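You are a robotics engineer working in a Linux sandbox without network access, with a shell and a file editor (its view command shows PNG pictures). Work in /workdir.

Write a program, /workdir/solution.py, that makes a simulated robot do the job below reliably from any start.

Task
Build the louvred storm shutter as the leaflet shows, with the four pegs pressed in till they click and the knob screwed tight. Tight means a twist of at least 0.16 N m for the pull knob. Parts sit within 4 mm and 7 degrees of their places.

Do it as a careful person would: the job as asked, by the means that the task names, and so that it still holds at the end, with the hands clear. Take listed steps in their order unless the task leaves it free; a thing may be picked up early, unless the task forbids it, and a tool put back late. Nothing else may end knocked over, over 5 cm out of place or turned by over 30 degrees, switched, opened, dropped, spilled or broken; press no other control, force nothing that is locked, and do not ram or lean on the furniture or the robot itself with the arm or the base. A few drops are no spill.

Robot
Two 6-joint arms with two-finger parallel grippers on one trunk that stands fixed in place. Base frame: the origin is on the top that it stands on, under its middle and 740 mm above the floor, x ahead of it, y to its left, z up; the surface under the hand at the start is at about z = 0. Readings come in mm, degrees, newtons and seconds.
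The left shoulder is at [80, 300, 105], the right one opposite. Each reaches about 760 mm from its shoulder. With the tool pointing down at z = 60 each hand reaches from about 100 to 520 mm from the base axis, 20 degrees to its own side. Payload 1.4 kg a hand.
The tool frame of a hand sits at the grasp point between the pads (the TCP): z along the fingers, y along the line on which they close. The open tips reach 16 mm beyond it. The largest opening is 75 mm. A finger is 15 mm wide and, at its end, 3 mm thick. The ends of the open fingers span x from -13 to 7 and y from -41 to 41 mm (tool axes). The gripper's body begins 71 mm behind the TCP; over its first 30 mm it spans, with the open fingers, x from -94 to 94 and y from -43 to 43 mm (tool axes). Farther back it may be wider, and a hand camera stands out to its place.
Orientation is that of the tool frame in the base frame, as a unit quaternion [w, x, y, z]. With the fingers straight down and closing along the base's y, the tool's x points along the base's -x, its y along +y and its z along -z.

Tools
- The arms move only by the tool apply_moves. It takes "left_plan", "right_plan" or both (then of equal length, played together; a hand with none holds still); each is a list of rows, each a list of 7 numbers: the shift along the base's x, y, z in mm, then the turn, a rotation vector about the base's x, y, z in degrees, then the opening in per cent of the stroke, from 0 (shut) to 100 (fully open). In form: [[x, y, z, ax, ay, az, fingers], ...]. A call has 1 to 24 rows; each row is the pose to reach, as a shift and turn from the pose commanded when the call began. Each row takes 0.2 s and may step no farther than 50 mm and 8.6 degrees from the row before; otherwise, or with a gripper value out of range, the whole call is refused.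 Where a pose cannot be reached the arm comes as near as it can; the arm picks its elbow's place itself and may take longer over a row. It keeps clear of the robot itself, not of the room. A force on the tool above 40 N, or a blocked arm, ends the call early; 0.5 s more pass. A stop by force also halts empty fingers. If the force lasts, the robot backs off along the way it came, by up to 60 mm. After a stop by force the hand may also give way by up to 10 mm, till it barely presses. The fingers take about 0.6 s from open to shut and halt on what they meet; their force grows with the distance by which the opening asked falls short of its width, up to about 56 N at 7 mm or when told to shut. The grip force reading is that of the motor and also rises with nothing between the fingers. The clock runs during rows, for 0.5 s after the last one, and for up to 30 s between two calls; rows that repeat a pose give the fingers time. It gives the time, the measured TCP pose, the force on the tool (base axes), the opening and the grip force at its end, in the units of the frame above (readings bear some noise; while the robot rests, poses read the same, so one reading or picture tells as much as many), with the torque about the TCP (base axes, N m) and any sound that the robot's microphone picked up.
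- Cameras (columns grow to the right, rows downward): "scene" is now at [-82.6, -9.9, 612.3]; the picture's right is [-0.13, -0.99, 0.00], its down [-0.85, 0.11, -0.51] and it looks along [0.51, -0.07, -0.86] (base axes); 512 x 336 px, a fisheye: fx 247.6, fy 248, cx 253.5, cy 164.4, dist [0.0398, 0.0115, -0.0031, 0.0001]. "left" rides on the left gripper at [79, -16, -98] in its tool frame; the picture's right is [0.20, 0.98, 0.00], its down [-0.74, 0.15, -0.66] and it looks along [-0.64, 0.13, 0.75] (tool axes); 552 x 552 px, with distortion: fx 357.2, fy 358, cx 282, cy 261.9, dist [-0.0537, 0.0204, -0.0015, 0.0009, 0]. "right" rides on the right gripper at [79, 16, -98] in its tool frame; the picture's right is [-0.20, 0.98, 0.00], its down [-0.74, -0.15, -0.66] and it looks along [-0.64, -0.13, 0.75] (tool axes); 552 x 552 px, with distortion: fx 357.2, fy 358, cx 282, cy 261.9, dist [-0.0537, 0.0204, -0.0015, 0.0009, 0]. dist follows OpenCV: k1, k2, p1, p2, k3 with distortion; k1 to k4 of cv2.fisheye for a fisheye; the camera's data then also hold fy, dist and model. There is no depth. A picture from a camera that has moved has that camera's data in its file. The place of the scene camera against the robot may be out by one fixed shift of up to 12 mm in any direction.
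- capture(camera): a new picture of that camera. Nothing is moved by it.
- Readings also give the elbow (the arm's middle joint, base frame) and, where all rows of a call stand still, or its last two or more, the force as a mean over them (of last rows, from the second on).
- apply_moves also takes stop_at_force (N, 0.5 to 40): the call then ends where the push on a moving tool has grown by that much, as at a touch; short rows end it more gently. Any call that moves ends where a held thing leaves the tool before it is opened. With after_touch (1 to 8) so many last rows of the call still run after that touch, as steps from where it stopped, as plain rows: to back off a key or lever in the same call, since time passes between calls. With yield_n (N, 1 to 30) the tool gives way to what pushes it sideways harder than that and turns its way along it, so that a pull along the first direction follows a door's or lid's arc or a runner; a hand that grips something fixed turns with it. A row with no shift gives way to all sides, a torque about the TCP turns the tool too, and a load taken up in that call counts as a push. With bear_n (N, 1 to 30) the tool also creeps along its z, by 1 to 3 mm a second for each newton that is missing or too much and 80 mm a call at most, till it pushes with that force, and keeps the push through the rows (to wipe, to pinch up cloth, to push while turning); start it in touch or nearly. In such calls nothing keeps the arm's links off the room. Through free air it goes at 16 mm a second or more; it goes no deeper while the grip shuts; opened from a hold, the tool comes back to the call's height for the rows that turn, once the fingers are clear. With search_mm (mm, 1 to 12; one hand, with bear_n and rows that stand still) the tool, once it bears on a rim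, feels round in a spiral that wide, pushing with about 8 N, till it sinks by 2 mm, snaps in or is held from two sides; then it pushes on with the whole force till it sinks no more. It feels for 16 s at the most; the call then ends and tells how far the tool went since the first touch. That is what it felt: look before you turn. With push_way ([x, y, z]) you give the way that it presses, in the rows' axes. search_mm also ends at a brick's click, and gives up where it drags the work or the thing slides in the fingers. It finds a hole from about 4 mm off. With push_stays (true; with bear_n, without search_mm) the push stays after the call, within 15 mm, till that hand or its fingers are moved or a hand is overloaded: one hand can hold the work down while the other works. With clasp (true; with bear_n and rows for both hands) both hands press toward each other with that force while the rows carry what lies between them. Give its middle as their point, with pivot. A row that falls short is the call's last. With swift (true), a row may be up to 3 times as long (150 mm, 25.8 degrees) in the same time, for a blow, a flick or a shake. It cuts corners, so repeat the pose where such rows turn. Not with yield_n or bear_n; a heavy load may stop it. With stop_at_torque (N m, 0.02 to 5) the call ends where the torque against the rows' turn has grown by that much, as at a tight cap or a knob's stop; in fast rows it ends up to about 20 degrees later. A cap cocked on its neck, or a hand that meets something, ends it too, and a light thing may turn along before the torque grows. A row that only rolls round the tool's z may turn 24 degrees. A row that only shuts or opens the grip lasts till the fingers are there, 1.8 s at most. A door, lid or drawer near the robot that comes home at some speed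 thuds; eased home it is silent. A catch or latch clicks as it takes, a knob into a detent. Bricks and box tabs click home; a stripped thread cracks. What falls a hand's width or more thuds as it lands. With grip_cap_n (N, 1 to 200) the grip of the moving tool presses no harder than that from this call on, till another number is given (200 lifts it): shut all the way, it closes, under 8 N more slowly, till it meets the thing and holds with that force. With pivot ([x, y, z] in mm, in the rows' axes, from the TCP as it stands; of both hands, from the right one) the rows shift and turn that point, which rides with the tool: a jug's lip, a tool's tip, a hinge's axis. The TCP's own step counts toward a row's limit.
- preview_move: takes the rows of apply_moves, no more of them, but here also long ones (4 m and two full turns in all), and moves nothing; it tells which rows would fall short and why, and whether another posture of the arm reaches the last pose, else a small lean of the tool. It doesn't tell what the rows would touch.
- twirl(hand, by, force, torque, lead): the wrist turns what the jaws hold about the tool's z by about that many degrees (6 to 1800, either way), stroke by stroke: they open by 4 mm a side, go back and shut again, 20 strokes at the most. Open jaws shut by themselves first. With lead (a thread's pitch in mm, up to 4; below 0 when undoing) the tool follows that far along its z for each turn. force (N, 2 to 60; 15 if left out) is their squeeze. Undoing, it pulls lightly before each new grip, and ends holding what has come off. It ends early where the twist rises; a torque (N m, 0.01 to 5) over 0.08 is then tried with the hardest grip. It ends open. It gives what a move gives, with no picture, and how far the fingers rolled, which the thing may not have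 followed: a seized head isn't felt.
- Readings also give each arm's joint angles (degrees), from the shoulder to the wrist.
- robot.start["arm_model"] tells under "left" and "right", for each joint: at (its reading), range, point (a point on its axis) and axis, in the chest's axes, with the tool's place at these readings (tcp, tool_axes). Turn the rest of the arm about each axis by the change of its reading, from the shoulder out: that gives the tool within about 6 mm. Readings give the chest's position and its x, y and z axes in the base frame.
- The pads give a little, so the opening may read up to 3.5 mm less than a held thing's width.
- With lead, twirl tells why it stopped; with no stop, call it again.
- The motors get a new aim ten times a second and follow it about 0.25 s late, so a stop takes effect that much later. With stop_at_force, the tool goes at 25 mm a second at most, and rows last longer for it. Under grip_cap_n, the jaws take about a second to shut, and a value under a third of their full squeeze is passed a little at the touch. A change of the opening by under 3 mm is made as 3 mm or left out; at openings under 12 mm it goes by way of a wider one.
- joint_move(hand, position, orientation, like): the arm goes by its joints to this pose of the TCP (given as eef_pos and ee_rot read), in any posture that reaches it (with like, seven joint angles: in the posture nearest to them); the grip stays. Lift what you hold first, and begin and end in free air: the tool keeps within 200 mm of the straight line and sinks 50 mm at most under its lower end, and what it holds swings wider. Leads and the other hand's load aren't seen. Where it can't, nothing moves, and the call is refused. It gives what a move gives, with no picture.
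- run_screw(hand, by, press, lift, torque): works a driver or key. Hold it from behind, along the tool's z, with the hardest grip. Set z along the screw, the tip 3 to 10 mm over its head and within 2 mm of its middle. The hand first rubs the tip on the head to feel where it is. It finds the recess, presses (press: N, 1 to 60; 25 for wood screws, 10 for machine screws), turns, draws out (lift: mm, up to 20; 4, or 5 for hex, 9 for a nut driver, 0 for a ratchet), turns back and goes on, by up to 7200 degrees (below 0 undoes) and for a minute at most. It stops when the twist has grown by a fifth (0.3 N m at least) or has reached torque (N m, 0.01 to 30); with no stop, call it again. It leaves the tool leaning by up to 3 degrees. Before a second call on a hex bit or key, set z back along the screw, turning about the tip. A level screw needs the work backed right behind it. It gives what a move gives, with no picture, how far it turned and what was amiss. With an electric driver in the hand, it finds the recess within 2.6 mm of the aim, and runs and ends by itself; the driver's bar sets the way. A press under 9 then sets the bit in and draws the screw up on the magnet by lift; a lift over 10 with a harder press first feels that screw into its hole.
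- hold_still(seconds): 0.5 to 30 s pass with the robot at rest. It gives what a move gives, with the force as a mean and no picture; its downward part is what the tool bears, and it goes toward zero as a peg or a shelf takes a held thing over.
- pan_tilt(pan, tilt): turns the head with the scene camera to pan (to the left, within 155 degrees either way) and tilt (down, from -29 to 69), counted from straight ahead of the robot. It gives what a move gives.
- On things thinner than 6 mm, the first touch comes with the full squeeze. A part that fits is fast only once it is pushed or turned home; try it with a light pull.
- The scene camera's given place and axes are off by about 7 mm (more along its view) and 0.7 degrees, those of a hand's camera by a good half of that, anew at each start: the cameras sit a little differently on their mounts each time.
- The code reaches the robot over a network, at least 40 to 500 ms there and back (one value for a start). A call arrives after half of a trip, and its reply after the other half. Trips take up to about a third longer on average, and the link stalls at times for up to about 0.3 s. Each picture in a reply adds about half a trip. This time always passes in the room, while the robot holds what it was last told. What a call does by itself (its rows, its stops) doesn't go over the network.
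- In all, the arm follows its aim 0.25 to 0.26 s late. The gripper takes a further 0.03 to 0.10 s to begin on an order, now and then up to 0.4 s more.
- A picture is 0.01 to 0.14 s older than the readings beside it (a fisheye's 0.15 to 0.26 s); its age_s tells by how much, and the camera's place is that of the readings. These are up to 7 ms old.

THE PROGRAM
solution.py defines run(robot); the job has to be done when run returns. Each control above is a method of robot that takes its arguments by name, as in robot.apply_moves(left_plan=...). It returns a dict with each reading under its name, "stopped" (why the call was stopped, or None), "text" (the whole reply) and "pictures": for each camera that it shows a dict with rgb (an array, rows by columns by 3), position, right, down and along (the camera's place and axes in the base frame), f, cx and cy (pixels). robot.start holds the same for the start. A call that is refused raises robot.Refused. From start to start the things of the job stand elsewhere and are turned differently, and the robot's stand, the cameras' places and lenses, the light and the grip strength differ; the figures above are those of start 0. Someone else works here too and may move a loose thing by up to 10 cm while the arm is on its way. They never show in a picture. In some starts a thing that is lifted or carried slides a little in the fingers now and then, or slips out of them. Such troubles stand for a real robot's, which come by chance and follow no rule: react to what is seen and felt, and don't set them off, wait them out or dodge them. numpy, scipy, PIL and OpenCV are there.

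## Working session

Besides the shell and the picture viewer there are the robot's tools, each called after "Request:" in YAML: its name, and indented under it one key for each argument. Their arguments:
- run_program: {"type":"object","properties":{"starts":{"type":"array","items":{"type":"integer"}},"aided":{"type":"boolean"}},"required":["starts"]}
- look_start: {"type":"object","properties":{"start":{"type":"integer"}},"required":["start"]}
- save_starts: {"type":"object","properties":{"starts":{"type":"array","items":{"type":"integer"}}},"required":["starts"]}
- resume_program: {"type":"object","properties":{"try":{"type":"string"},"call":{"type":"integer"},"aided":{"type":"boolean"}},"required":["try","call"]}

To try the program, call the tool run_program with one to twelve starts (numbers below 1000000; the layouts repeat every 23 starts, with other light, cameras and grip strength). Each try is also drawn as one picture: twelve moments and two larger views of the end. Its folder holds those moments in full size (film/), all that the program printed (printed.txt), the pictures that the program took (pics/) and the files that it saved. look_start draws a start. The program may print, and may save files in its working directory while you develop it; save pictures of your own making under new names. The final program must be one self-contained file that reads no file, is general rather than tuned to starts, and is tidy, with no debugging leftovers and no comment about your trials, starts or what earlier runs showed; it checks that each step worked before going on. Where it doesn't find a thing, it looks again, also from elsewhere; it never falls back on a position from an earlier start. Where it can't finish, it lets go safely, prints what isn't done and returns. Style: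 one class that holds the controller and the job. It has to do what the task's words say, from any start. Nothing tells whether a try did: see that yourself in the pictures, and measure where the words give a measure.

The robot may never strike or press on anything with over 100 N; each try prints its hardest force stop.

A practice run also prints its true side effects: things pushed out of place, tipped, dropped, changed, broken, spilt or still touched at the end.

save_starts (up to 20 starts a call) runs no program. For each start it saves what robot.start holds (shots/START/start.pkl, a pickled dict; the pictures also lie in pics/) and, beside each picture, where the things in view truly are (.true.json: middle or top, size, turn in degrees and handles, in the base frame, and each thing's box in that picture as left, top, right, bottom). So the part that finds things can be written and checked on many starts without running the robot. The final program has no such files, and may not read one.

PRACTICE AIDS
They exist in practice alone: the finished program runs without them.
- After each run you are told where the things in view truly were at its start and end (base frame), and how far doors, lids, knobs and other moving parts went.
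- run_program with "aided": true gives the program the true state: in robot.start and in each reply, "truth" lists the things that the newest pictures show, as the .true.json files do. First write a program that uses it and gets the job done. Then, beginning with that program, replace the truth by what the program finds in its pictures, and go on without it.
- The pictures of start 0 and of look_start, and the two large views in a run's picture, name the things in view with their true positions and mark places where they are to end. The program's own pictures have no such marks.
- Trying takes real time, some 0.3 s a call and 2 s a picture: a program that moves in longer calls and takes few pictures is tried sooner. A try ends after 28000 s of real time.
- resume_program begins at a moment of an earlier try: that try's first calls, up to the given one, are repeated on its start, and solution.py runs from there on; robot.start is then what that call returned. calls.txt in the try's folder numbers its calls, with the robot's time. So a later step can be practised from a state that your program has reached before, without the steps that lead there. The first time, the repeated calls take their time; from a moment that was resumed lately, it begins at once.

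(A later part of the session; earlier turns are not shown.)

```bash
cd /workdir; cat dev/p2_vision.py; cat dev/dv.py; cat dev/base.py
```

```text
# ---------------------------------------------------------------- shapes and their fit to pictures

def box(x, y, z):
    return np.array(list(itertools.product(x, y, z)), float)


def prism(outline, x):
    return np.array([[a, y, z] for a in x for y, z in outline], float)


def lathe(profile, centre=(0, 0), sides=20):
    """The corners of a body turned about z; profile lists (radius, z)."""
    a = np.linspace(0, 2 * np.pi, sides, endpoint=False)
    grow = 2 / (1 + math.cos(math.pi / sides))
    return np.array([[centre[0] + r * grow * math.cos(t), centre[1] + r * grow * math.sin(t), z]
                     for r, z in profile for t in a])


class Shape:
    """A rigid thing of one colour: convex solids, their edges as points, and the rims of its holes."""

    def __init__(self, colour, solids, step=3.0, holes=()):
        self.colour, self.corners = colour, np.vstack(solids)
        faces, samples = [], []
        for corners in solids:
            hull = ConvexHull(corners)
            faces.append(np.unique(hull.equations.round(5), axis=0))
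            for i, j in itertools.product(range(len(hull.simplices)), range(3)):
                k = hull.neighbors[i, j]
                n1, n2 = hull.equations[i, :3], hull.equations[k, :3]
                if k > i and n1 @ n2 < 0.999:
                    a, b = corners[np.delete(hull.simplices[i], j)]
                    count = max(1, round(length(b - a) / step))
                    samples += [[a + (b - a) * (n + 0.5) / count, unit(b - a), n1, n2] for n in range(count)]
        most = max(map(len, faces))
        self.planes = np.array([np.vstack([f] + [f[:1]] * (most - len(f))) for f in faces], np.float32)
        rims = []
        for centre, radius, up in holes:
            for t in np.linspace(0, 2 * np.pi, 16, endpoint=False):
                out = np.array([math.cos(t), math.sin(t), 0.0])
                rims.append([centre + radius * out, np.cross(Z, out), up * Z, -out])
        self.points, self.tangents, self.left, self.right = np.array(samples + rims).transpose(1, 0, 2)
        self.rim = np.arange(len(self.points)) >= len(samples)

    def hit(self, T, origin, rays):
        """For each ray: how far it goes till it meets the shape at pose T, and the normal there."""
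        normals = self.planes[..., :3] @ T[:3, :3].T.astype(np.float32)
        outside = (self.planes[..., :3] @ apply(inverse(T), origin) + self.planes[..., 3]).astype(np.float32)
        slope = np.einsum("sfk,mk->sfm", normals, rays.astype(np.float32), optimize=True)
        slope[np.abs(slope) < 1e-7] = 1e-7
        reach = -outside[..., None] / slope
        entry = np.where(slope < 0, reach, -np.inf)
        near, far = entry.max(1), np.where(slope > 0, reach, np.inf).min(1)
        near[(near > far) | (near < 0)] = np.inf
        solid, each = near.argmin(0), np.arange(len(rays))
        return near[solid, each], normals[solid, entry[solid, :, each].argmax(1)]


class Picture:
    """A camera's picture, balanced by the bench's colour, with the camera's lens and pose."""

    def __init__(self, data, pose, balance=None):
        self.pose, self.fisheye = pose, data["model"] == "fisheye"
        self.K = np.array([[data["f"], 0, data["cx"]], [0, data["fy"], data["cy"]], [0, 0, 1.0]])
        self.dist = np.asarray(data["dist"], float)
        self.rgb = cv2.GaussianBlur(data["rgb"].astype(np.float32), (0, 0), 0.6)
        self.size = np.array(self.rgb.shape[1::-1])
        log = np.log(self.rgb + 4)
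        red, blue = log[..., 0] - log[..., 1], log[..., 2] - log[..., 1]
        if balance is None:
            bench = (red > 0.15) & (red < 0.55) & (blue < -0.25) & (blue > -0.75)
            balance = (np.median(red[bench]) - 0.3, np.median(blue[bench]) + 0.39) if bench.any() else (0, 0)
        self.balance = balance
        self.red, self.blue, self.light = red - balance[0], blue - balance[1], log[..., 1]
        self.masks = {}

    def mask(self, colour):
        """How surely each pixel has this colour, from 0 to 1."""
        if colour not in self.masks:
            def over(value, threshold, width):
                return np.clip((value - threshold) / width + 0.5, 0, 1)
            red, blue = self.red, self.blue
            if colour == "teal":
                mask = over(-red, 0.36, 0.3)
            elif colour == "yellow":
                mask = over(-blue, 0.72, 0.25)
            elif colour == "brown":
                mask = over(red + 0.77 * blue, 0.075, 0.09) * over(red, 0.14, 0.1)
            elif colour == "white":
                mask = over(blue, -0.27, 0.14) * over(red, -0.16, 0.15) * over(-red, -0.2, 0.12)
            else:
                mask = over(-self.light, -4.55, 0.3) * over(blue, -0.3, 0.15) * over(red, -0.25, 0.15)
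            self.masks[colour] = mask.astype(np.float32)
        return self.masks[colour]

    def project(self, points):
        """Pixels of points given in the base frame; far outside the picture for what it cannot show."""
        p = apply(inverse(self.pose), points)
        ahead = np.maximum(p[..., 2], 1e-3)
        x, y = p[..., 0] / ahead, p[..., 1] / ahead
        r2, k = x * x + y * y + 1e-12, self.dist
        if self.fisheye:
            t = np.arctan(np.sqrt(r2))
            scale = t * (1 + k[0] * t ** 2 + k[1] * t ** 4 + k[2] * t ** 6 + k[3] * t ** 8) / np.sqrt(r2)
            x, y = x * scale, y * scale
        else:
            r2 = np.minimum(r2, 2.0)
            scale = 1 + k[0] * r2 + k[1] * r2 ** 2 + k[4] * r2 ** 3
            near = r2 < 2.0
            x, y = (x * scale + near * (2 * k[2] * x * y + k[3] * (r2 + 2 * x * x)),
                    y * scale + near * (2 * k[3] * x * y + k[2] * (r2 + 2 * y * y)))
        return np.stack([self.K[0, 0] * x + self.K[0, 2], self.K[1, 1] * y + self.K[1, 2]], -1)

    def rays(self, pixels):
        undistort = cv2.fisheye.undistortPoints if self.fisheye else cv2.undistortPoints
        flat = undistort(np.asarray(pixels, float).reshape(-1, 1, 2), self.K, self.dist)[:, 0]
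        rays = np.column_stack([flat, np.ones(len(flat))]) @ self.pose[:3, :3].T
        return rays / np.linalg.norm(rays, axis=1, keepdims=True)

    def on_level(self, pixels, z):
        """Where the sight lines of these pixels meet the height z."""
        rays, eye = self.rays(pixels), self.pose[:3, 3]
        return eye + rays * ((z - eye[2]) / np.minimum(rays[:, 2], -0.02))[:, None]

    def shows(self, pixels, border=3):
        return ((pixels >= border) & (pixels <= self.size - 1 - border)).all(-1)

    def sample(self, image, pixels):
        pixels = np.clip(pixels, -9, 9999).astype(np.float32)
        return cv2.remap(image, pixels[..., 0], pixels[..., 1], cv2.INTER_LINEAR, borderMode=cv2.BORDER_REPLICATE)

    def hidden(self, points, others, slack=1.0):
        """Which points lie behind one of the others, a list of (shape, pose)."""
        eye = self.pose[:3, 3]
        depth = np.linalg.norm(points - eye, axis=1)
        covered = np.zeros(len(points), bool)
        for shape, T in others:
            covered |= shape.hit(T, eye, (points - eye) / depth[:, None])[0] < depth - slack
        return covered

    def edges(self, shape, T, others):
        """The edge points of the shape at T that can be seen: their indices and sides.

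        The side is 1 or -1 for a point of the outline (which way the shape lies), and 0 for a crease.
        """
        eye = self.pose[:3, 3]
        points = apply(T, shape.points)
        depth = np.linalg.norm(points - eye, axis=1)
        sight = (points - eye) / depth[:, None]
        own = sight @ T[:3, :3]
        facing1, facing2 = (own * shape.left).sum(1), (own * shape.right).sum(1)
        sharp = (shape.left * shape.right).sum(1) < 0.6
        wanted = np.where(shape.rim, facing1 < -0.25, (facing1 * facing2 < 0) | (sharp & (facing1 < 0)))
        across = np.cross(sight, shape.tangents @ T[:3, :3].T)
        spread = np.linalg.norm(across, axis=1)
        index = np.flatnonzero(wanted & (spread > 0.15) & self.shows(self.project(points)))
        if not len(index):
            return index, index
        depth, points = depth[index], points[index]
        probes = sight[index] + np.array([-2.2, -0.4, 0.4, 2.2])[:, None, None] * (
            across[index] / spread[index, None] / self.K[0, 0])
        far, normal = shape.hit(T, eye, probes.reshape(-1, 3))
        far, normal = far.reshape(4, -1), normal.reshape(4, -1, 3)
        met = np.isfinite(far)
        seen = (far[1:3] > depth - 2.5).any(0) & (far[1:3] > depth - 6).all(0) & met[1:3].any(0)
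        outline = (met[0] == met[1]) & (met[2] == met[3]) & (met[1] != met[2])
        far = np.minimum(far, 1e5)
        crease = met.all(0) & ((normal[1] * normal[2]).sum(1) < 0.7) & (
            (normal[0] * normal[1]).sum(1) > 0.9) & ((normal[2] * normal[3]).sum(1) > 0.9)
        seen &= outline | crease | shape.rim[index]
        for other, U in others:
            near = other.hit(U, eye, probes[[0, 3]].reshape(-1, 3))[0].reshape(2, -1)
            seen &= (near > depth - 1.5).all(0)
            if other.colour == shape.colour:
                outline &= np.isinf(near).all(0)
        side = np.where(outline, np.where(met[2], 1, -1), 0)
        return index[seen], side[seen]

    def seek_edges(self, colour, pixels, across, side, reach):
        """Looks along each normal for the edge; gives its offset in pixels and how clear it is."""
        pitch = 0.5 if reach < 8 else 1.0
        wing = round(2 / pitch)
        offsets = np.arange(-round(reach / pitch) - wing - 1, round(reach / pitch) + wing + 2) * pitch
        line = pixels[:, None] + offsets[:, None] * across[:, None]
        along = across[:, None, ::-1] * [1, -1]
        rgb = sum(self.sample(self.rgb, line + along * k) for k in (-1.2, 0, 1.2)) / 3
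        member = sum(self.sample(self.mask(colour), line + along * k) for k in (-1.2, 0, 1.2)) / 3
        slope = np.linalg.norm(rgb[:, wing + 1:1 - wing] - rgb[:, wing - 1:-wing - 1], axis=2) / (2 * pitch)
        before, after = member[:, :-2 * wing], member[:, 2 * wing:]
        belongs = np.where(side[:, None] == 0, 0.7 * np.maximum(before, after), side[:, None] * (after - before))
        peak = (slope[:, 1:-1] >= slope[:, :-2]) & (slope[:, 1:-1] > slope[:, 2:])
        offsets = offsets[wing + 1:-wing - 1]
        clear = (np.maximum(belongs, 0) * slope ** 2 / (slope ** 2 + 30))[:, 1:-1] * peak
        clear *= self.shows(line[:, wing + 1:-wing - 1], 1)
        best, each = (clear * np.exp(-0.5 * (offsets / reach) ** 2)).argmax(1), np.arange(len(pixels))
        a, b, c = (slope[each, best + k] for k in range(3))
        between = np.clip(0.5 * (a - c) / np.minimum(a - 2 * b + c, -1e-6), -0.5, 0.5)
        return offsets[best] + between * pitch, clear[each, best]

    def normals(self, points, tangents):
        """Pixels of edge points and the edges' normals in the picture."""
        pixels = self.project(points)
        run = self.project(points + 0.2 * tangents) - pixels
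        run /= np.linalg.norm(run, axis=1, keepdims=True) + 1e-9
        return pixels, run[:, ::-1] * [-1, 1]

    def fit(self, shape, guess, trust, others=(), reach=12.0):
        """Moves the shape from its guessed pose onto the picture's edges.

        trust is the 6 x 6 inverse covariance of the guess, for a step as in nudged.
        """
        T, result = guess.copy(), Fit(guess, np.zeros((6, 6)), 0, 0.0)
        reaches = [reach * 0.6 ** n for n in range(9) if reach * 0.6 ** n > 3] + [3.0, 2.0]
        seen_at = None
        for reach in reaches:
            if seen_at is None or np.abs(self.project(apply(T, shape.points[index])) - seen_at).max() > 2:
                index, side = self.edges(shape, T, others)
                if len(index) < 6:
                    return result
                seen_at = self.project(apply(T, shape.points[index]))
            use = (side != 0) | (reach < 6) | ((side != 0).sum() < 12)
            local, tangents = shape.points[index[use]], shape.tangents[index[use]] @ T[:3, :3].T
            pixels, across = self.normals(apply(T, local), tangents)
            offset, clear = self.seek_edges(shape.colour, pixels, across, side[use], reach)
            found = pixels + across * offset[:, None]
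            for scale in (0.5, 0.3, 0.2):
                points = apply(T, local)
                pixels = self.project(points)
                miss = ((found - pixels) * across).sum(1)
                rate = np.column_stack([((self.project(points + 0.1 * e) - pixels) * across).sum(1) * 10
                                        for e in np.eye(3)])
                J = np.hstack([rate, np.radians(np.cross(points - T[:3, 3], rate))])
                sigma = max(0.5, reach * scale)
                weight = clear * (clear > 0.12) / (1 + (miss / sigma) ** 2) ** 2 / sigma ** 2
                weight /= 2 + len(miss) / 60
                evidence = J.T @ (J * weight[:, None])
                T = nudged(T, np.linalg.solve(evidence + trust, J.T @ (weight * miss) + trust @ gap(T, guess)))
        good = (clear > 0.12) & (np.abs(miss) < 1.2)
        result = Fit(T, evidence, int(good.sum()), float(good.mean()))
        result.marks = pixels, found, good
        return result


class Fit:
    """A fitted pose, the inverse covariance that the picture lends it, and the edge points that agree."""

    def __init__(self, pose, evidence, count, share):
        self.pose, self.evidence, self.count, self.share = pose, evidence, count, share


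def trusting(T, mm, degrees):
    """An inverse covariance from spreads along and about the axes of T."""
    R = np.kron(np.eye(2), T[:3, :3])
    spreads = np.concatenate([np.broadcast_to(mm, 3), np.broadcast_to(degrees, 3)])
    return R @ np.diag(1.0 / spreads ** 2) @ R.T
import pickle,glob,json,os,sys,time
exec(open('/workdir/dev/p1_geom.py').read()); exec(open('/workdir/dev/p2_vision.py').read())
np.set_printoptions(precision=2,suppress=True,linewidth=170)
def given_pose(pic):
    T=shift(pic['position']); u,_,v=np.linalg.svd(np.c_[pic['right'],pic['down'],pic['along']]); T[:3,:3]=u@v; return T
def read_pose(r,h):
    q=r[h+'_ee_rot']; T=shift(r[h+'_eef_pos']); T[:3,:3]=Rotation.from_quat([*q[1:],q[0]]).as_matrix(); return T
def shots(n): return pickle.load(open(glob.glob(f'/workdir/runs/{n:03d}_*/data.pkl')[0],'rb'))['shots']
def start(s): return pickle.load(open(f'/workdir/shots/{s}/start.pkl','rb'))
def draw(pic,fits,k=1,text='',gain=1.2):
    im=cv2.resize(np.clip(pic.rgb[...,::-1]*gain,0,255).astype(np.uint8),None,fx=k,fy=k,interpolation=cv2.INTER_CUBIC)
    for f in fits:
        if not hasattr(f,'marks'): continue
        for p,g in zip(f.marks[0],f.marks[2]):
            cv2.circle(im,tuple(np.round(((p+.5)*k-.5)*8).astype(int).tolist()),8 if k>1 else 6,(0,255,0) if g else (0,0,255),-1,cv2.LINE_AA,3)
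    if not pic.fisheye: im=im[::-1,::-1].copy()
    cv2.putText(im,text,(5,20),0,.6,(0,255,255),2); return im
def grid(ims,cols,out='/workdir/v/a.png'):
    ims=list(ims)
    H=max(i.shape[0] for i in ims);W=max(i.shape[1] for i in ims)
    ims=[cv2.copyMakeBorder(i,0,H-i.shape[0],0,W-i.shape[1],0) for i in ims]
    while len(ims)%cols: ims.append(ims[0]*0)
    cv2.imwrite(out,np.vstack([np.hstack(ims[i:i+cols]) for i in range(0,len(ims),cols)]))
import math, pickle, time
import numpy as np, cv2
from scipy.spatial.transform import Rotation as Rot
np.set_printoptions(precision=2,suppress=True,linewidth=160)
SIDE={'left':1.0,'right':-1.0}
WRIST=np.array([-44.0,0.0,-166.3]); L1,L2,L3=264.0,252.25,74.0
LIM=np.array([[-148,173],[-88,118],[2,175],[-88,88],[2,178],[-118,118]],float)
DOWN=np.diag([-1.0,1.0,-1.0])
def rv(v): return Rot.from_rotvec(np.radians(np.asarray(v,float))).as_matrix()
def vec(R): return np.degrees(Rot.from_matrix(R).as_rotvec())
def rx(a): return rv([a,0,0])
def ry(a): return rv([0,a,0])
def rz(a): return rv([0,0,a])
def quat(R): 
    q=Rot.from_matrix(R).as_quat(); return [float(q[3]),float(q[0]),float(q[1]),float(q[2])]
def unq(q): return Rot.from_quat([q[1],q[2],q[3],q[0]]).as_matrix()
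def unit(v): v=np.asarray(v,float); return v/np.linalg.norm(v)
def fk(hand,q):
    s=SIDE[hand]; az=math.radians(-s*q[0])
    r=np.array([math.cos(az),math.sin(az),0]); n=np.array([-r[1],r[0],0]); up=np.array([0,0,1.0])
    d=lambda e: r*math.cos(math.radians(e))+up*math.sin(math.radians(e))
    e3=90-q[1]-q[2]-q[3]
    W=np.array([60,300*s,105])+20*r+L1*d(90-q[1])+L2*d(103.76-q[1]-q[2])+L3*d(e3)
    a=d(e3+90)
    R=rv(a*s*(q[4]-90))@np.c_[-a,n,d(e3)]@rz(-s*q[5])
    return W-R@WRIST,R
def ik(hand,p,R):
    s=SIDE[hand]; W=p+R@WRIST-np.array([60,300*s,105])
    az=math.atan2(W[1],W[0]); r=np.array([math.cos(az),math.sin(az),0]); n=np.array([-r[1],r[0],0])
    z=R[:,2]; e3=math.atan2(z[2],z@r)
    if e3>math.pi/2: e3-=2*math.pi
    u=r*math.cos(e3)+np.array([0,0,math.sin(e3)]); a=np.cross(u,n)*-1
    a=r*-math.sin(e3)+np.array([0,0,math.cos(e3)])
    t=math.degrees(math.atan2(np.cross(u,z)@a,u@z))
    R5=rv(a*t)@np.c_[-a,n,u]; M=R5.T@R; q6=-s*math.degrees(math.atan2(M[1,0],M[0,0]))
    x=math.hypot(W[0],W[1])-20-L3*math.cos(e3); y=W[2]-L3*math.sin(e3); D=math.hypot(x,y)
    c=(D*D-L1*L1-L2*L2)/(2*L1*L2)
    if abs(c)>1: return None
    b=math.acos(c); e1=math.atan2(y,x)+math.atan2(L2*math.sin(b),L1+L2*c)
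    q2=90-math.degrees(e1); q3=math.degrees(b)+13.76
    return np.array([-s*math.degrees(az),q2,q3,90-math.degrees(e3)-q2-q3,90+s*t,q6])
def margin(hand,p,R):
    q=ik(hand,p,R)
    if q is None: return -99
    m=np.minimum(q-LIM[:,0],LIM[:,1]-q); m[2]=min(m[2],q[2]-25)
    return m.min()
class Ctl:
    def __init__(s,robot):
        s.r=robot; s.last=robot.start; s.log=[]; s.shots=[]
        s.cmd={h:(np.array(robot.start[h+'_eef_pos'],float),unq(robot.start[h+'_ee_rot'])) for h in SIDE}
        s.grip={h:100.0 for h in SIDE}
    def pose(s,h): return np.array(s.last[h+'_eef_pos'],float),unq(s.last[h+'_ee_rot'])
    def note(s,res,tag=''):
        s.last={**s.last,**res}
        s.log.append({k:v for k,v in res.items() if k!='pictures'}|{'cmd':dict(s.cmd),'tag':tag})
        return res
    def move(s,h,p,R=None,grip=None,step=30,astep=7,hold=1,**kw):
        p0,R0=s.cmd[h]; p=np.asarray(p,float); R=R0 if R is None else R
        if grip is not None: s.grip[h]=grip
        while True:
            p0,R0=s.cmd[h]; d=p-p0; w=vec(R@R0.T)
            n=max(1,math.ceil(np.linalg.norm(d)/step),math.ceil(np.linalg.norm(w)/astep)); k=min(n,24-hold)
            rows=[[*map(float,d*i/n),*map(float,w*i/n),float(s.grip[h])] for i in range(1,k+1)]
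            if k==n: rows+=[rows[-1]]*hold
            res=s.r.apply_moves(**{h+'_plan':rows},**kw)
            s.cmd[h]=(p0+d*k/n,rv(w*k/n)@R0)
            s.note(res)
            if res['stopped']:
                print('STOPPED',res['stopped']); s.cmd[h]=s.pose(h); return res
            if k==n: return res
    def shot(s,cam,tag=''):
        res=s.r.capture(camera=cam); s.note(res)
        pic=res['pictures'][cam]
        s.shots.append({'cam':cam,'tag':tag,'pic':pic,'read':{k:v for k,v in s.last.items() if k not in('pictures','arm_model')},'cmd':dict(s.cmd)})
        return pic
    def save(s):
        pickle.dump({'log':s.log,'shots':s.shots},open('data.pkl','wb'))
```

```bash
cd /workdir; cat dev/x1.py; echo ------; cat dev/x2.py; echo -----; cat dev/grip_ba.py; cat dev/ba.py; cat dev/sheet.py dev/zoom.py; cat runs/004_start13/printed.txt | head -60
```

```text
def run(robot):
    c=Ctl(robot)
    print(robot.start.get('truth'))
    h='right'
    def go(h,p,R,tag):
        print(tag,'margin',round(margin(h,np.array(p,float),R),1))
        res=c.move(h,p,R,hold=2); pp,RR=c.pose(h)
        print('  err',pp-p,vec(RR@R.T),res[h+'_wrist_force'],res['t'])
        c.shot(h,tag)
    res=c.move(h,[400,-292,170],ry(-15)@DOWN); print(res['text']); print(res.keys(), res['pictures'].keys())
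    for y in (-300,-200,-100):
        go(h,[520,y,230],ry(-50)@DOWN,'leaf')
        go(h,[500,y,130],ry(-45)@DOWN,'leaf')
    go(h,[400,-160,160],ry(-10)@DOWN,'frame')
    go(h,[330,-160,160],DOWN,'frame')
    go(h,[420,-160,100],DOWN,'frame')
    go(h,[420,-260,100],DOWN,'frame')
    go(h,[250,-160,100],DOWN,'frame')
    go(h,[250,-260,100],DOWN,'frame')
    go(h,[250,-60,100],DOWN,'frame')
    go(h,[330,-20,110],rz(45)@ry(-10)@DOWN,'frame')
    go(h,[330,-160,110],rz(0)@ry(-50)@DOWN,'frame')
    go(h,[350,-160,90],rz(0)@ry(-35)@DOWN,'frame')
    go(h,[330,-160,110],rz(90)@DOWN,'frame')
    go(h,[480,-290,70],ry(-15)@DOWN,'peg')
    go(h,[450,-363,60],ry(-50)@DOWN,'knob')
    go(h,[400,-480,100],ry(-10)@DOWN,'strip')
    h='left'
    go(h,[400,200,150],ry(-10)@DOWN,'slats')
    go(h,[300,200,140],DOWN,'slats')
    go(h,[200,200,120],ry(-20)@DOWN,'slats')
    go(h,[250,130,110],rz(-60)@DOWN,'slats')
    res=robot.pan_tilt(pan=-10,tilt=58); print(res['text'])
    c.shot('scene','scene')
    c.save()
------
CAM={'left':np.array([79,-16,-98.]),'right':np.array([79,16,-98.])}
def viewpose(h,target,R,d):
    return np.array(target,float)-R@(CAM[h]+d*unit([-0.33,0.07*SIDE[h],1.03]))
def run(robot):
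    c=Ctl(robot)
    def go(h,p,R,tag=None,**kw):
        m=margin(h,np.array(p,float),R)
        if m<1: print('skip',tag,p,m); return False
        res=c.move(h,p,R,hold=2,**kw)
        if tag: c.shot(h,tag)
        return True
    # fingers over the bare table
    go('left',[330,560,110],rz(30)@ry(-5)@DOWN)
    go('right',[230,-650,90],rz(-60)@ry(0)@DOWN)
    for g in (100,75,50,25,8,0):
        for h in SIDE:
            c.move(h,c.cmd[h][0],grip=g,hold=5); c.shot(h,f'fing{g}'); print(h,g,c.last[h+'_width'],c.last[h+'_finger_force'])
    # friction: joint steps
    h='right'
    go(h,[350,-300,150],ry(-20)@DOWN,grip=100)
    q0=ik(h,*c.cmd[h])
    for j in range(6):
        for dq in (4,3.5,3,2.5,2,1.5,1,.5,0,-.5,-1,-1.5,-2,-1,0):
            q=q0.copy(); q[j]+=dq
            c.move(h,*fk(h,q),hold=1)
            print('J',j,dq,ik(h,*c.pose(h))-q0,np.delete(c.last[h+'_joint angles'],2)-q0,c.last[h+'_wrist_force'])
    # the right gripper seen by the left camera
    Rl=rz(-90)@ry(-60)@DOWN
    pl=viewpose('left',[330,-120,220],Rl,300)
    go('left',[330,300,220],rz(-30)@ry(-35)@DOWN)
    print(pl,go('left',pl,Rl))
    for yaw,g in ((0,100),(0,8),(45,8),(90,8),(90,100),(-60,100)):
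        if go('right',[330,-120,140],rz(yaw)@DOWN,grip=g):
            c.move('right',c.cmd['right'][0],hold=3); c.shot('left','side')
    c.save()
-----
from dv import *
from scipy.optimize import least_squares
# gripper line model, right hand; owner +1/-1 = finger, 0 = body
MOUNT=shift([78.6,16.3,-97.9]); u,_,v=np.linalg.svd(np.array([[-0.203,-0.7384,-0.6432],[0.9792,-0.1531,-0.1333],[0,-0.6568,0.754]])); MOUNT[:3,:3]=u@v
M=np.diag([1,-1,1,1.]); Mc=np.diag([-1,1,1,1.])
def mount(h): return MOUNT if h=='right' else M@MOUNT@Mc
data=[]
for s in range(23):
    d=start(s)
    for h in HANDS: data.append((f'{s}{h}',h,d[h+'_width'],d['pictures'][h]))
for s in shots(5)[:10]: data.append((f'22{s["cam"]}',s['cam'],s['read'][s['cam']+'_width'],s['pic']))
for s in shots(4)[:8]: data.append((f'13{s["cam"]}',s['cam'],s['read'][s['cam']+'_width'],s['pic']))
if __name__=='__main__':
    # points picked in the picture at 56.1 mm, set on known planes
    pic=Picture(shots(5)[3]['pic'],shift([0,-4.3,0])@MOUNT)
    def at(Xz,Yz,axis,val):
        r=pic.rays([[551-(Xz/3-.33),551-(Yz/3-.33)]])[0]; e=pic.pose[:3,3]; return e+r*(val-e[axis])/r[axis]
    w=28.05
    print('A far',[at(*p,1,w)-[0,w,0] for p in [(404,243),(470,570),(520,810),(545,930)]])
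    print('B far',[at(*p,1,-w)+[0,w,0] for p in [(927,345),(950,630),(979,900),(1003,965)]])
    print('A out',[at(*p,0,5.2)-[0,w,0] for p in [(8,568),(430,917),(528,1046)]])
    print('B out',[at(*p,0,5.2)+[0,w,0] for p in [(1468,222),(1375,450),(1345,505),(1100,820),(1026,966)]])
    print('B carr',[at(*p,0,4.7)+[0,w,0] for p in [(740,358),(925,343)]],[at(*p,2,-67)+[0,w,0] for p in [(624,225),(650,330)]])
    print('rail',[at(*p,2,-73) for p in [(172,260),(410,240),(620,222),(1325,180)]])
from base import *
from scipy.optimize import least_squares
import json
def cam(n):
    j=json.load(open(f'/workdir/runs/004_start13/pics/{n:03d}_right.json'))
    R=np.c_[j['right'],j['down'],j['along']]; u,_,v=np.linalg.svd(R)
    return np.array(j['position'])-[313,-160,0],u@v,j
def proj(P,p,R,j):
    K=np.array([[j['f'],0,j['cx']],[0,j['fy'],j['cy']],[0,0,1]])
    return cv2.projectPoints((np.array(P,float)-p)@R,np.zeros(3),np.zeros(3),K,np.array(j['dist'],float))[0][:,0]
P0=dict(H=50,Xi=99,Yi=148,Xc=79,Hc=40,hx=89,hy=136,t0=90,pitch=31,b0=115,c0=105,Hf=5,Yb=126,Yk=147,Hb=22)
obs={36:(330,[('hx,hy,Hc',105,409),('hx,-hy,Hc',1468,130),('115,-170,H',1505,52),('Xi,-Yi,H',1475,80),('Xi,Yi,H',68,354),('115,Yi,H',97,326),('Xc,-Yi,0',1587,329),('Xc,-Yk,Hc',1555,129),('Xc,Yb,Hc',134,426),('Xc,Yb,Hb',143,507),('Xc,Yb,Hf',164,632),('Xc,-Yb,Hb',1476,217)]+
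 [(f'Xi,t0-{k}*pitch,Hc',*p) for k,p in enumerate([(359,341),(536,306),(709,272),(876,239),(1035,206),(1187,174),(1332,143)])]+
 [(f'Xc,t0-{k}*pitch,Hc',*p) for k,p in enumerate([(324,393),(529,354),(714,317),(896,280),(1071,243),(1236,206),(1391,171)])]+
 [(f'Xc,b0-{k}*pitch,Hf',*p) for k,p in enumerate([(197,624),(398,581),(594,538),(782,495),(963,453),(1134,413),(1297,373)])]+
 [(f'Xc,c0-{k}*pitch,Hf',*p) for k,p in enumerate([(256,612),(456,569),(649,526),(835,484),(1012,442),(1181,402),(1341,363)])]),
 24:(290,[('hx,-hy,Hc',1028,290),('115,-170,H',1166,94),('115,-Yi,H',1049,116),('Xi,-Yi,H',1082,187),('Xc,-Yk,Hc',1124,338),('Xc,-Yb,Hc',992,371),('Xi,-Yb,Hc',945,240),('Xc,-Yi,0',1064,433)]+
 [(f'Xi,t0-{k+3}*pitch,Hc',*p) for k,p in enumerate([(146,402),(396,353),(633,306),(850,263)])]+
 [(f'Xc,t0-{k+3}*pitch,Hc',*p) for k,p in enumerate([(124,567),(398,506),(654,448),(887,394)])]),
 31:(140,[('hx,hy,Hc',510,219),('hx,-hy,Hc',1449,118),('-hx,hy,Hc',561,944),('-115,170,H',266,1213),('-115,Yi,H',464,1164),('-Xi,Yi,H',464,1036),('-Xc,Yk,Hc',474,884),('-Xc,Yb,Hc',626,853),('115,Yi,H',455,148),('Xi,Yi,H',457,175),('Xc,Yi,0',496,380),('Xc,-Yi,0',1450,250),('115,-170,H',1492,45)]+
 [(f'-Xc,t0-{k}*pitch,Hc',*p) for k,p in enumerate([(839,808),(1053,761),(1250,716),(1430,675),(1594,637)])]+
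 [(f'Xi,t0-{k}*pitch,Hc',*p) for k,p in enumerate([(673,179),(799,164),(924,153)])])}
names=list(P0)
def res(x):
    par=dict(zip(names,x)); out=[]
    for i,(n,(y0,o)) in enumerate(obs.items()):
        p,R,j=cam(n); d=x[len(names)+6*i:][:6]
        uv=np.array([[551-(a[1]/3-.5+.17),551-(a[2]/3-.5+.17+y0)] for a in o])
        out.append((proj([eval(a[0],{},par) for a in o],p+d[:3],rv(d[3:])@R,j)-uv).ravel())
    return np.concatenate(out)
r=least_squares(res,np.r_[list(P0.values()),np.zeros(6*len(obs))],loss='soft_l1')
print(dict(zip(names,r.x.round(2).tolist()))); print(r.x[len(names):].reshape(-1,6)); print(np.std(r.fun),np.abs(r.fun).max())
import sys,cv2,glob,numpy as np,os
def sheet(files,out,cols=3,flip=True,scale=1.0):
    ims=[]
    for f in files:
        im=cv2.imread(f)
        if flip and 'scene' not in f and im.shape[0]==im.shape[1]: im=im[::-1,::-1].copy()
        if scale!=1: im=cv2.resize(im,None,fx=scale,fy=scale,interpolation=cv2.INTER_AREA if scale<1 else cv2.INTER_CUBIC)
        cv2.putText(im,os.path.basename(f)[:-4],(5,18),0,0.55,(0,0,255),2); ims.append(im)
    H=max(i.shape[0] for i in ims);W=max(i.shape[1] for i in ims)
    ims=[cv2.copyMakeBorder(i,0,H-i.shape[0],0,W-i.shape[1],0) for i in ims]
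    while len(ims)%cols: ims.append(ims[0]*0)
    cv2.imwrite(out,np.vstack([np.hstack(ims[i:i+cols]) for i in range(0,len(ims),cols)]))
if __name__=='__main__':
    run=glob.glob(f'/workdir/runs/{int(sys.argv[1]):03d}_*')[0]
    fs=sorted(glob.glob(run+'/pics/*.png'),key=lambda f:int(os.path.basename(f).split('_')[0]))
    a,b=int(sys.argv[2]),int(sys.argv[3])
    fs=[f for f in fs if a<=int(os.path.basename(f).split('_')[0])<=b]
    sheet(fs,'/workdir/v/a.png' if len(sys.argv)<7 else sys.argv[6],int(sys.argv[4]) if len(sys.argv)>4 else 3,scale=float(sys.argv[5]) if len(sys.argv)>5 else 1)
import sys,cv2,numpy as np
def zoom(f,x0,y0,x1,y1,k,out,gain=1.0):
    im=cv2.imread(f)
    if im.shape[0]==im.shape[1]: im=im[::-1,::-1]
    im=cv2.resize(np.ascontiguousarray(im[y0:y1,x0:x1]),None,fx=k,fy=k,interpolation=cv2.INTER_CUBIC)
    im=np.clip(im*gain,0,255).astype(np.uint8)
    for x in range(-(-x0//20)*20,x1,20):
        X=int((x-x0+.5)*k); cv2.line(im,(X,0),(X,8),(0,255,255),1); cv2.putText(im,str(x),(X-12,20),0,0.4,(0,255,255),1)
    for y in range(-(-y0//20)*20,y1,20):
        Y=int((y-y0+.5)*k); cv2.line(im,(0,Y),(8,Y),(0,255,255),1); cv2.putText(im,str(y),(10,Y+4),0,0.4,(0,255,255),1)
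    cv2.imwrite(out,im)
if __name__=='__main__':
    a=sys.argv; zoom(a[1],*map(int,a[2:7]),a[7],float(a[8]) if len(a)>8 else 1)
[{'name': 'louvre slat', 'centre': [237.0, 293.0, 29.0], 'size': [6.0, 197.0, 41.0], 'yaw': -89.0, 'tilt': 0, 'foot_top_z': [8.0, 49.0]}, {'name': 'louvre slat', 'centre': [237.0, 262.0, 29.0], 'size': [6.0, 197.0, 41.0], 'yaw': -89.0, 'tilt': 0, 'foot_top_z': [8.0, 49.0]}, {'name': 'louvre slat', 'centre': [238.0, 231.0, 29.0], 'size': [6.0, 197.0, 41.0], 'yaw': -89.0, 'tilt': 0, 'foot_top_z': [8.0, 49.0]}, {'name': 'louvre slat', 'centre': [239.0, 200.0, 29.0], 'size': [6.0, 197.0, 41.0], 'yaw': -89.0, 'tilt': 0, 'foot_top_z': [8.0, 49.0]}, {'name': 'louvre slat', 'centre': [239.0, 169.0, 29.0], 'size': [6.0, 197.0, 41.0], 'yaw': -89.0, 'tilt': 0, 'foot_top_z': [8.0, 49.0]}, {'name': 'louvre slat', 'centre': [240.0, 138.0, 29.0], 'size': [6.0, 197.0, 41.0], 'yaw': -89.0, 'tilt': 0, 'foot_top_z': [8.0, 49.0]}, {'name': 'louvre slat', 'centre': [240.0, 107.0, 29.0], 'size': [6.0, 197.0, 41.0], 'yaw': -89.0, 'tilt': 0, 'foot_top_z': [8.0, 49.0]}, {'name': 'cover strip', 'centre': [291.0, -418.0, 20.0], 'size': [294.0, 20.0, 12.0], 'yaw': -4.0, 'tilt': 0, 'foot_top_z': [14.0, 26.0]}, {'name': 'cover strip', 'centre': [310.0, -675.0, 6.0], 'size': [294.0, 20.0, 12.0], 'yaw': 17.0, 'tilt': 0, 'foot_top_z': [0.0, 12.0]}, {'name': 'shutter peg', 'centre': [80.0, -427.0, 8.0], 'size': [16.0, 16.0, 41.0], 'yaw': 153.0, 'tilt': 90, 'foot_top_z': [-2.0, 18.0]}, {'name': 'shutter peg', 'centre': [489.0, -188.0, 8.0], 'size': [16.0, 16.0, 41.0], 'yaw': -23.0, 'tilt': 90, 'foot_top_z': [-2.0, 18.0]}, {'name': 'shutter peg', 'centre': [506.0, -298.0, 8.0], 'size': [16.0, 16.0, 41.0], 'yaw': 54.0, 'tilt': 90, 'foot_top_z': [0.0, 16.0]}, {'name': 'pull knob',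 'centre': [473.0, -363.0, 14.0], 'size': [28.0, 28.0, 28.0], 'yaw': -109.0, 'tilt': 0, 'foot_top_z': [0.0, 28.0]}, {'name': 'shutter frame', 'centre': [313.0, -160.0, 30.0], 'size': [340.0, 230.0, 59.0], 'yaw': -90.0, 'tilt': 0, 'foot_top_z': [0.0, 59.0]}, {'name': 'slat holder', 'centre': [239.0, 200.0, 11.0], 'size': [222.0, 140.0, 22.0], 'yaw': -89.0, 'tilt': 0, 'foot_top_z': [0.0, 22.0]}, {'name': 'bead rest', 'centre': [289.0, -445.0, 7.0], 'size': [100.0, 196.0, 14.0], 'yaw': -94.0, 'tilt': 0, 'foot_top_z': [0.0, 14.0]}]
t: 1.4
left_eef_pos: [398.6, 291.7, 115.2]
left_ee_rot: [0.0, -0.004, 1.0, -0.011]
left_wrist_force: [0.7, -0.5, -0.1]
left_torque: [0.0, 0.0, 0.03]
left_width: 74.9
left_finger_force: 0.0
left_joint angles: [0.7, 24.8, 0.0, 76.5, 78.7, 88.7, 1.2]
left_elbow: [191.1, 297.9, 345.0]
right_eef_pos: [400.2, -292.8, 169.0]
right_ee_rot: [0.121, 0.001, 0.993, 0.008]
right_wrist_force: [6.0, -1.3, 3.9]
right_torque: [0.09, 0.1, 0.02]
right_width: 74.9
right_finger_force: 0.1
right_joint angles: [0.8, 12.7, 0.0, 79.6, 73.8, 89.4, 0.9]
right_elbow: [138.0, -298.9, 362.9]
right joints allow a turn about the tool's z of: [120.0, -120.0]
chest position: [-0.0, -0.1, 104.9]
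chest axes: [[1.0, 0.0, 0.0], [0.0, 1.0, 0.0], [0.0, 0.0, 1.0]]
head pan, tilt: [-2.1, 68.8]
dict_keys(['stopped', 'text', 't', 'left_eef_pos', 'left_ee_rot', 'left_wrist_force', 'left_torque', 'left_width', 'left_finger_force', 'left_joint angles', 'left_elbow', 'right_eef_pos', 'right_ee_rot', 'right_wrist_force', 'right_torque', 'right_width', 'right_finger_force', 'right_joint angles', 'right_elbow', "right joints allow a turn about the tool's z of", 'chest position', 'chest axes', 'head pan, tilt', 'truth', 'pictures']) dict_keys([])
leaf margin 49.9
  err [ 0.   4.2 -9.8] [0.83 1.95 0.39] [6.8, 0.4, 4.3] 3.7
leaf margin 65.0
  err [-1.2  3.8 -7.3] [0.65 1.67 0.52] [6.9, 0.5, 1.2] 5.8
leaf margin 48.0
  err [-1.9  0.3  4.3] [ 0.48 -0.93  0.86] [-5.2, -3.0, -4.2] 8.0
leaf margin 63.2
  err [ 0.3 -3.4  0.8] [-0.54  0.44  0.4 ] [3.8, 0.7, 1.9] 10.1
leaf margin 40.7
  err [0.3 0.  5.8] [ 0.6  -0.67  1.16] [-6.9, -4.9, -5.4] 12.3
leaf margin 57.3
  err [ 1.9 -5.  -7. ] [-1.49  1.31  0.  ] [6.5, 3.3, 1.6] 14.4
frame margin 8.1
  err [-0.2 -0.6  2.3] [-0.54 -1.59 -0.39] [-7.1, -2.3, -4.5] 16.7
frame margin 2.1
  err [ 8.5 -2.8 -5.3] [-0.69 -0.8   0.34] [5.1, 1.5, 1.4] 18.6
frame margin 6.6
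  err [-7.5 -2.6  2.1] [-1.38  0.46 -0.34] [-7.8, -2.0, -1.9] 20.6
frame margin 10.0
  err [-1.1 -1.4 -5.8] [-1.37  1.72 -0.69] [8.6, 0.6, 1.2] 22.7
frame margin 18.3
  err [ 1.8 -4.1  1.3] [-1.26  0.8   0.57] [4.7, 1.8, 2.2] 25.3
frame margin 17.8
  err [ 1.6 -1.8  0.5] [-1.15  0.46 -0.34] [3.9, 1.6, 1.0] 27.4
frame margin 16.5
  err [-0.9 -4.6 -0.5] [-0.11 -0.57  0.57] [-3.7, -5.6, -3.0] 30.1
frame margin 18.7
  err [-4.7 -6.5  3.2] [-0.61  0.34 -0.84] [-4.9, -5.7, -3.4] 32.7
frame margin 39.2
  err [-1.6  5.6 -0.9] [-0.62  1.33  1.86] [2.6, 3.1, 2.4] 35.8
frame margin 51.8
  err [-1.8 -1.5 -1.4] [-0.3  -1.11 -0.57] [-4.5, -1.8, -3.3] 37.7
frame margin 14.7
  err [ 0.1 -4.5  0.7] [-0.   -0.97 -0.97] [-5.1, -3.6, -3.8] 41.7
peg margin 31.7
  err [-8.9  1.4  3.6] [-0.26  0.75  1.12] [-7.1, 0.0, -1.4] 45.6
knob margin 42.7
```

View /workdir/start0/pics/000_scene.png

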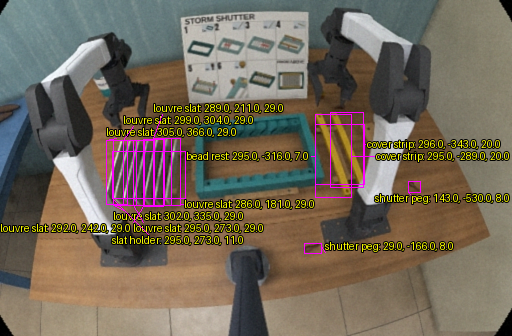

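```bash
cd /workdir; cat shots/13/pics/*scene*.true.json | head -c 3500; ls shots/13/pics; ls runs/004_start13 runs/004_start13/pics | head -80
```

```text
{"time_s": 0.0, "things": [{"name": "louvre slat", "centre": [237.0, 293.0, 29.0], "size": [6.0, 197.0, 41.0], "yaw": -89.0, "tilt": 0, "foot_top_z": [8.0, 49.0], "box": [136, 96, 154, 166]}, {"name": "louvre slat", "centre": [237.0, 262.0, 29.0], "size": [6.0, 197.0, 41.0], "yaw": -89.0, "tilt": 0, "foot_top_z": [8.0, 49.0], "box": [148, 96, 164, 164]}, {"name": "louvre slat", "centre": [238.0, 231.0, 29.0], "size": [6.0, 197.0, 41.0], "yaw": -89.0, "tilt": 0, "foot_top_z": [8.0, 49.0], "box": [159, 95, 174, 164]}, {"name": "louvre slat", "centre": [239.0, 200.0, 29.0], "size": [6.0, 197.0, 41.0], "yaw": -89.0, "tilt": 0, "foot_top_z": [8.0, 49.0], "box": [171, 93, 183, 164]}, {"name": "louvre slat", "centre": [239.0, 169.0, 29.0], "size": [6.0, 197.0, 41.0], "yaw": -89.0, "tilt": 0, "foot_top_z": [8.0, 49.0], "box": [182, 93, 193, 163]}, {"name": "louvre slat", "centre": [240.0, 138.0, 29.0], "size": [6.0, 197.0, 41.0], "yaw": -89.0, "tilt": 0, "foot_top_z": [8.0, 49.0], "box": [194, 93, 203, 163]}, {"name": "louvre slat", "centre": [240.0, 107.0, 29.0], "size": [6.0, 197.0, 41.0], "yaw": -89.0, "tilt": 0, "foot_top_z": [8.0, 49.0], "box": [207, 91, 214, 162]}, {"name": "cover strip", "centre": [291.0, -418.0, 20.0], "size": [294.0, 20.0, 12.0], "yaw": -4.0, "tilt": 0, "foot_top_z": [14.0, 26.0], "box": [374, 74, 391, 120]}, {"name": "cover strip", "centre": [310.0, -675.0, 6.0], "size": [294.0, 20.0, 12.0], "yaw": 17.0, "tilt": 0, "foot_top_z": [0.0, 12.0], "box": [430, 92, 467, 151]}, {"name": "shutter peg", "centre": [80.0, -427.0, 8.0], "size": [16.0, 16.0, 41.0], "yaw": 153.0, "tilt": 90, "foot_top_z": [-2.0,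 18.0], "box": [398, 175, 412, 184]}, {"name": "shutter peg", "centre": [489.0, -188.0, 8.0], "size": [16.0, 16.0, 41.0], "yaw": -23.0, "tilt": 90, "foot_top_z": [-2.0, 18.0], "box": [300, 59, 313, 65]}, {"name": "shutter peg", "centre": [506.0, -298.0, 8.0], "size": [16.0, 16.0, 41.0], "yaw": 54.0, "tilt": 90, "foot_top_z": [0.0, 16.0], "box": [331, 56, 343, 64]}, {"name": "pull knob", "centre": [473.0, -363.0, 14.0], "size": [28.0, 28.0, 28.0], "yaw": -109.0, "tilt": 0, "foot_top_z": [0.0, 28.0], "box": [353, 61, 363, 73]}, {"name": "shutter frame", "centre": [313.0, -160.0, 30.0], "size": [340.0, 230.0, 59.0], "yaw": -90.0, "tilt": 0, "foot_top_z": [0.0, 59.0], "box": [245, 65, 373, 145]}, {"name": "slat holder", "centre": [239.0, 200.0, 11.0], "size": [222.0, 140.0, 22.0], "yaw": -89.0, "tilt": 0, "foot_top_z": [0.0, 22.0], "box": [143, 105, 218, 156]}, {"name": "bead rest", "centre": [289.0, -445.0, 7.0], "size": [100.0, 196.0, 14.0], "yaw": -94.0, "tilt": 0, "foot_top_z": [0.0, 14.0], "box": [372, 87, 413, 145]}]}000_left.json
000_left.png
000_left.true.json
000_right.json
000_right.png
000_right.true.json
000_scene.json
000_scene.png
000_scene.true.json
runs/004_start13:
calls.txt
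data.pkl
film
film.png
pics
printed.txt
solution.py

runs/004_start13/pics:
000_left.json
000_left.png
000_right.json
000_right.png
000_scene.json
000_scene.png
003_right.json
003_right.png
006_right.json
006_right.png
008_right.json
008_right.png
010_right.json
010_right.png
013_right.json
013_right.png
015_right.json
015_right.png
017_right.json
017_right.png
020_right.json
020_right.png
022_right.json
022_right.png
024_right.json
024_right.png
027_right.json
027_right.png
029_right.json
029_right.png
031_right.json
031_right.png
034_right.json
034_right.png
036_right.json
036_right.png
038_right.json
038_right.png
041_right.json
041_right.png
044_right.json
044_right.png
046_right.json
046_right.png
048_right.json
048_right.png
051_left.json
051_left.png
053_left.json
053_left.png
056_left.json
056_left.png
058_left.json
058_left.png
060_scene.json
060_scene.png
```

```bash
cd /workdir; python dev/sheet.py 4 17 41 4 0.8; python dev/zoom.py runs/004_start13/pics/036_right.png 0 330 552 552 3 v/b.png 1.5
```

```text
(no output)
```

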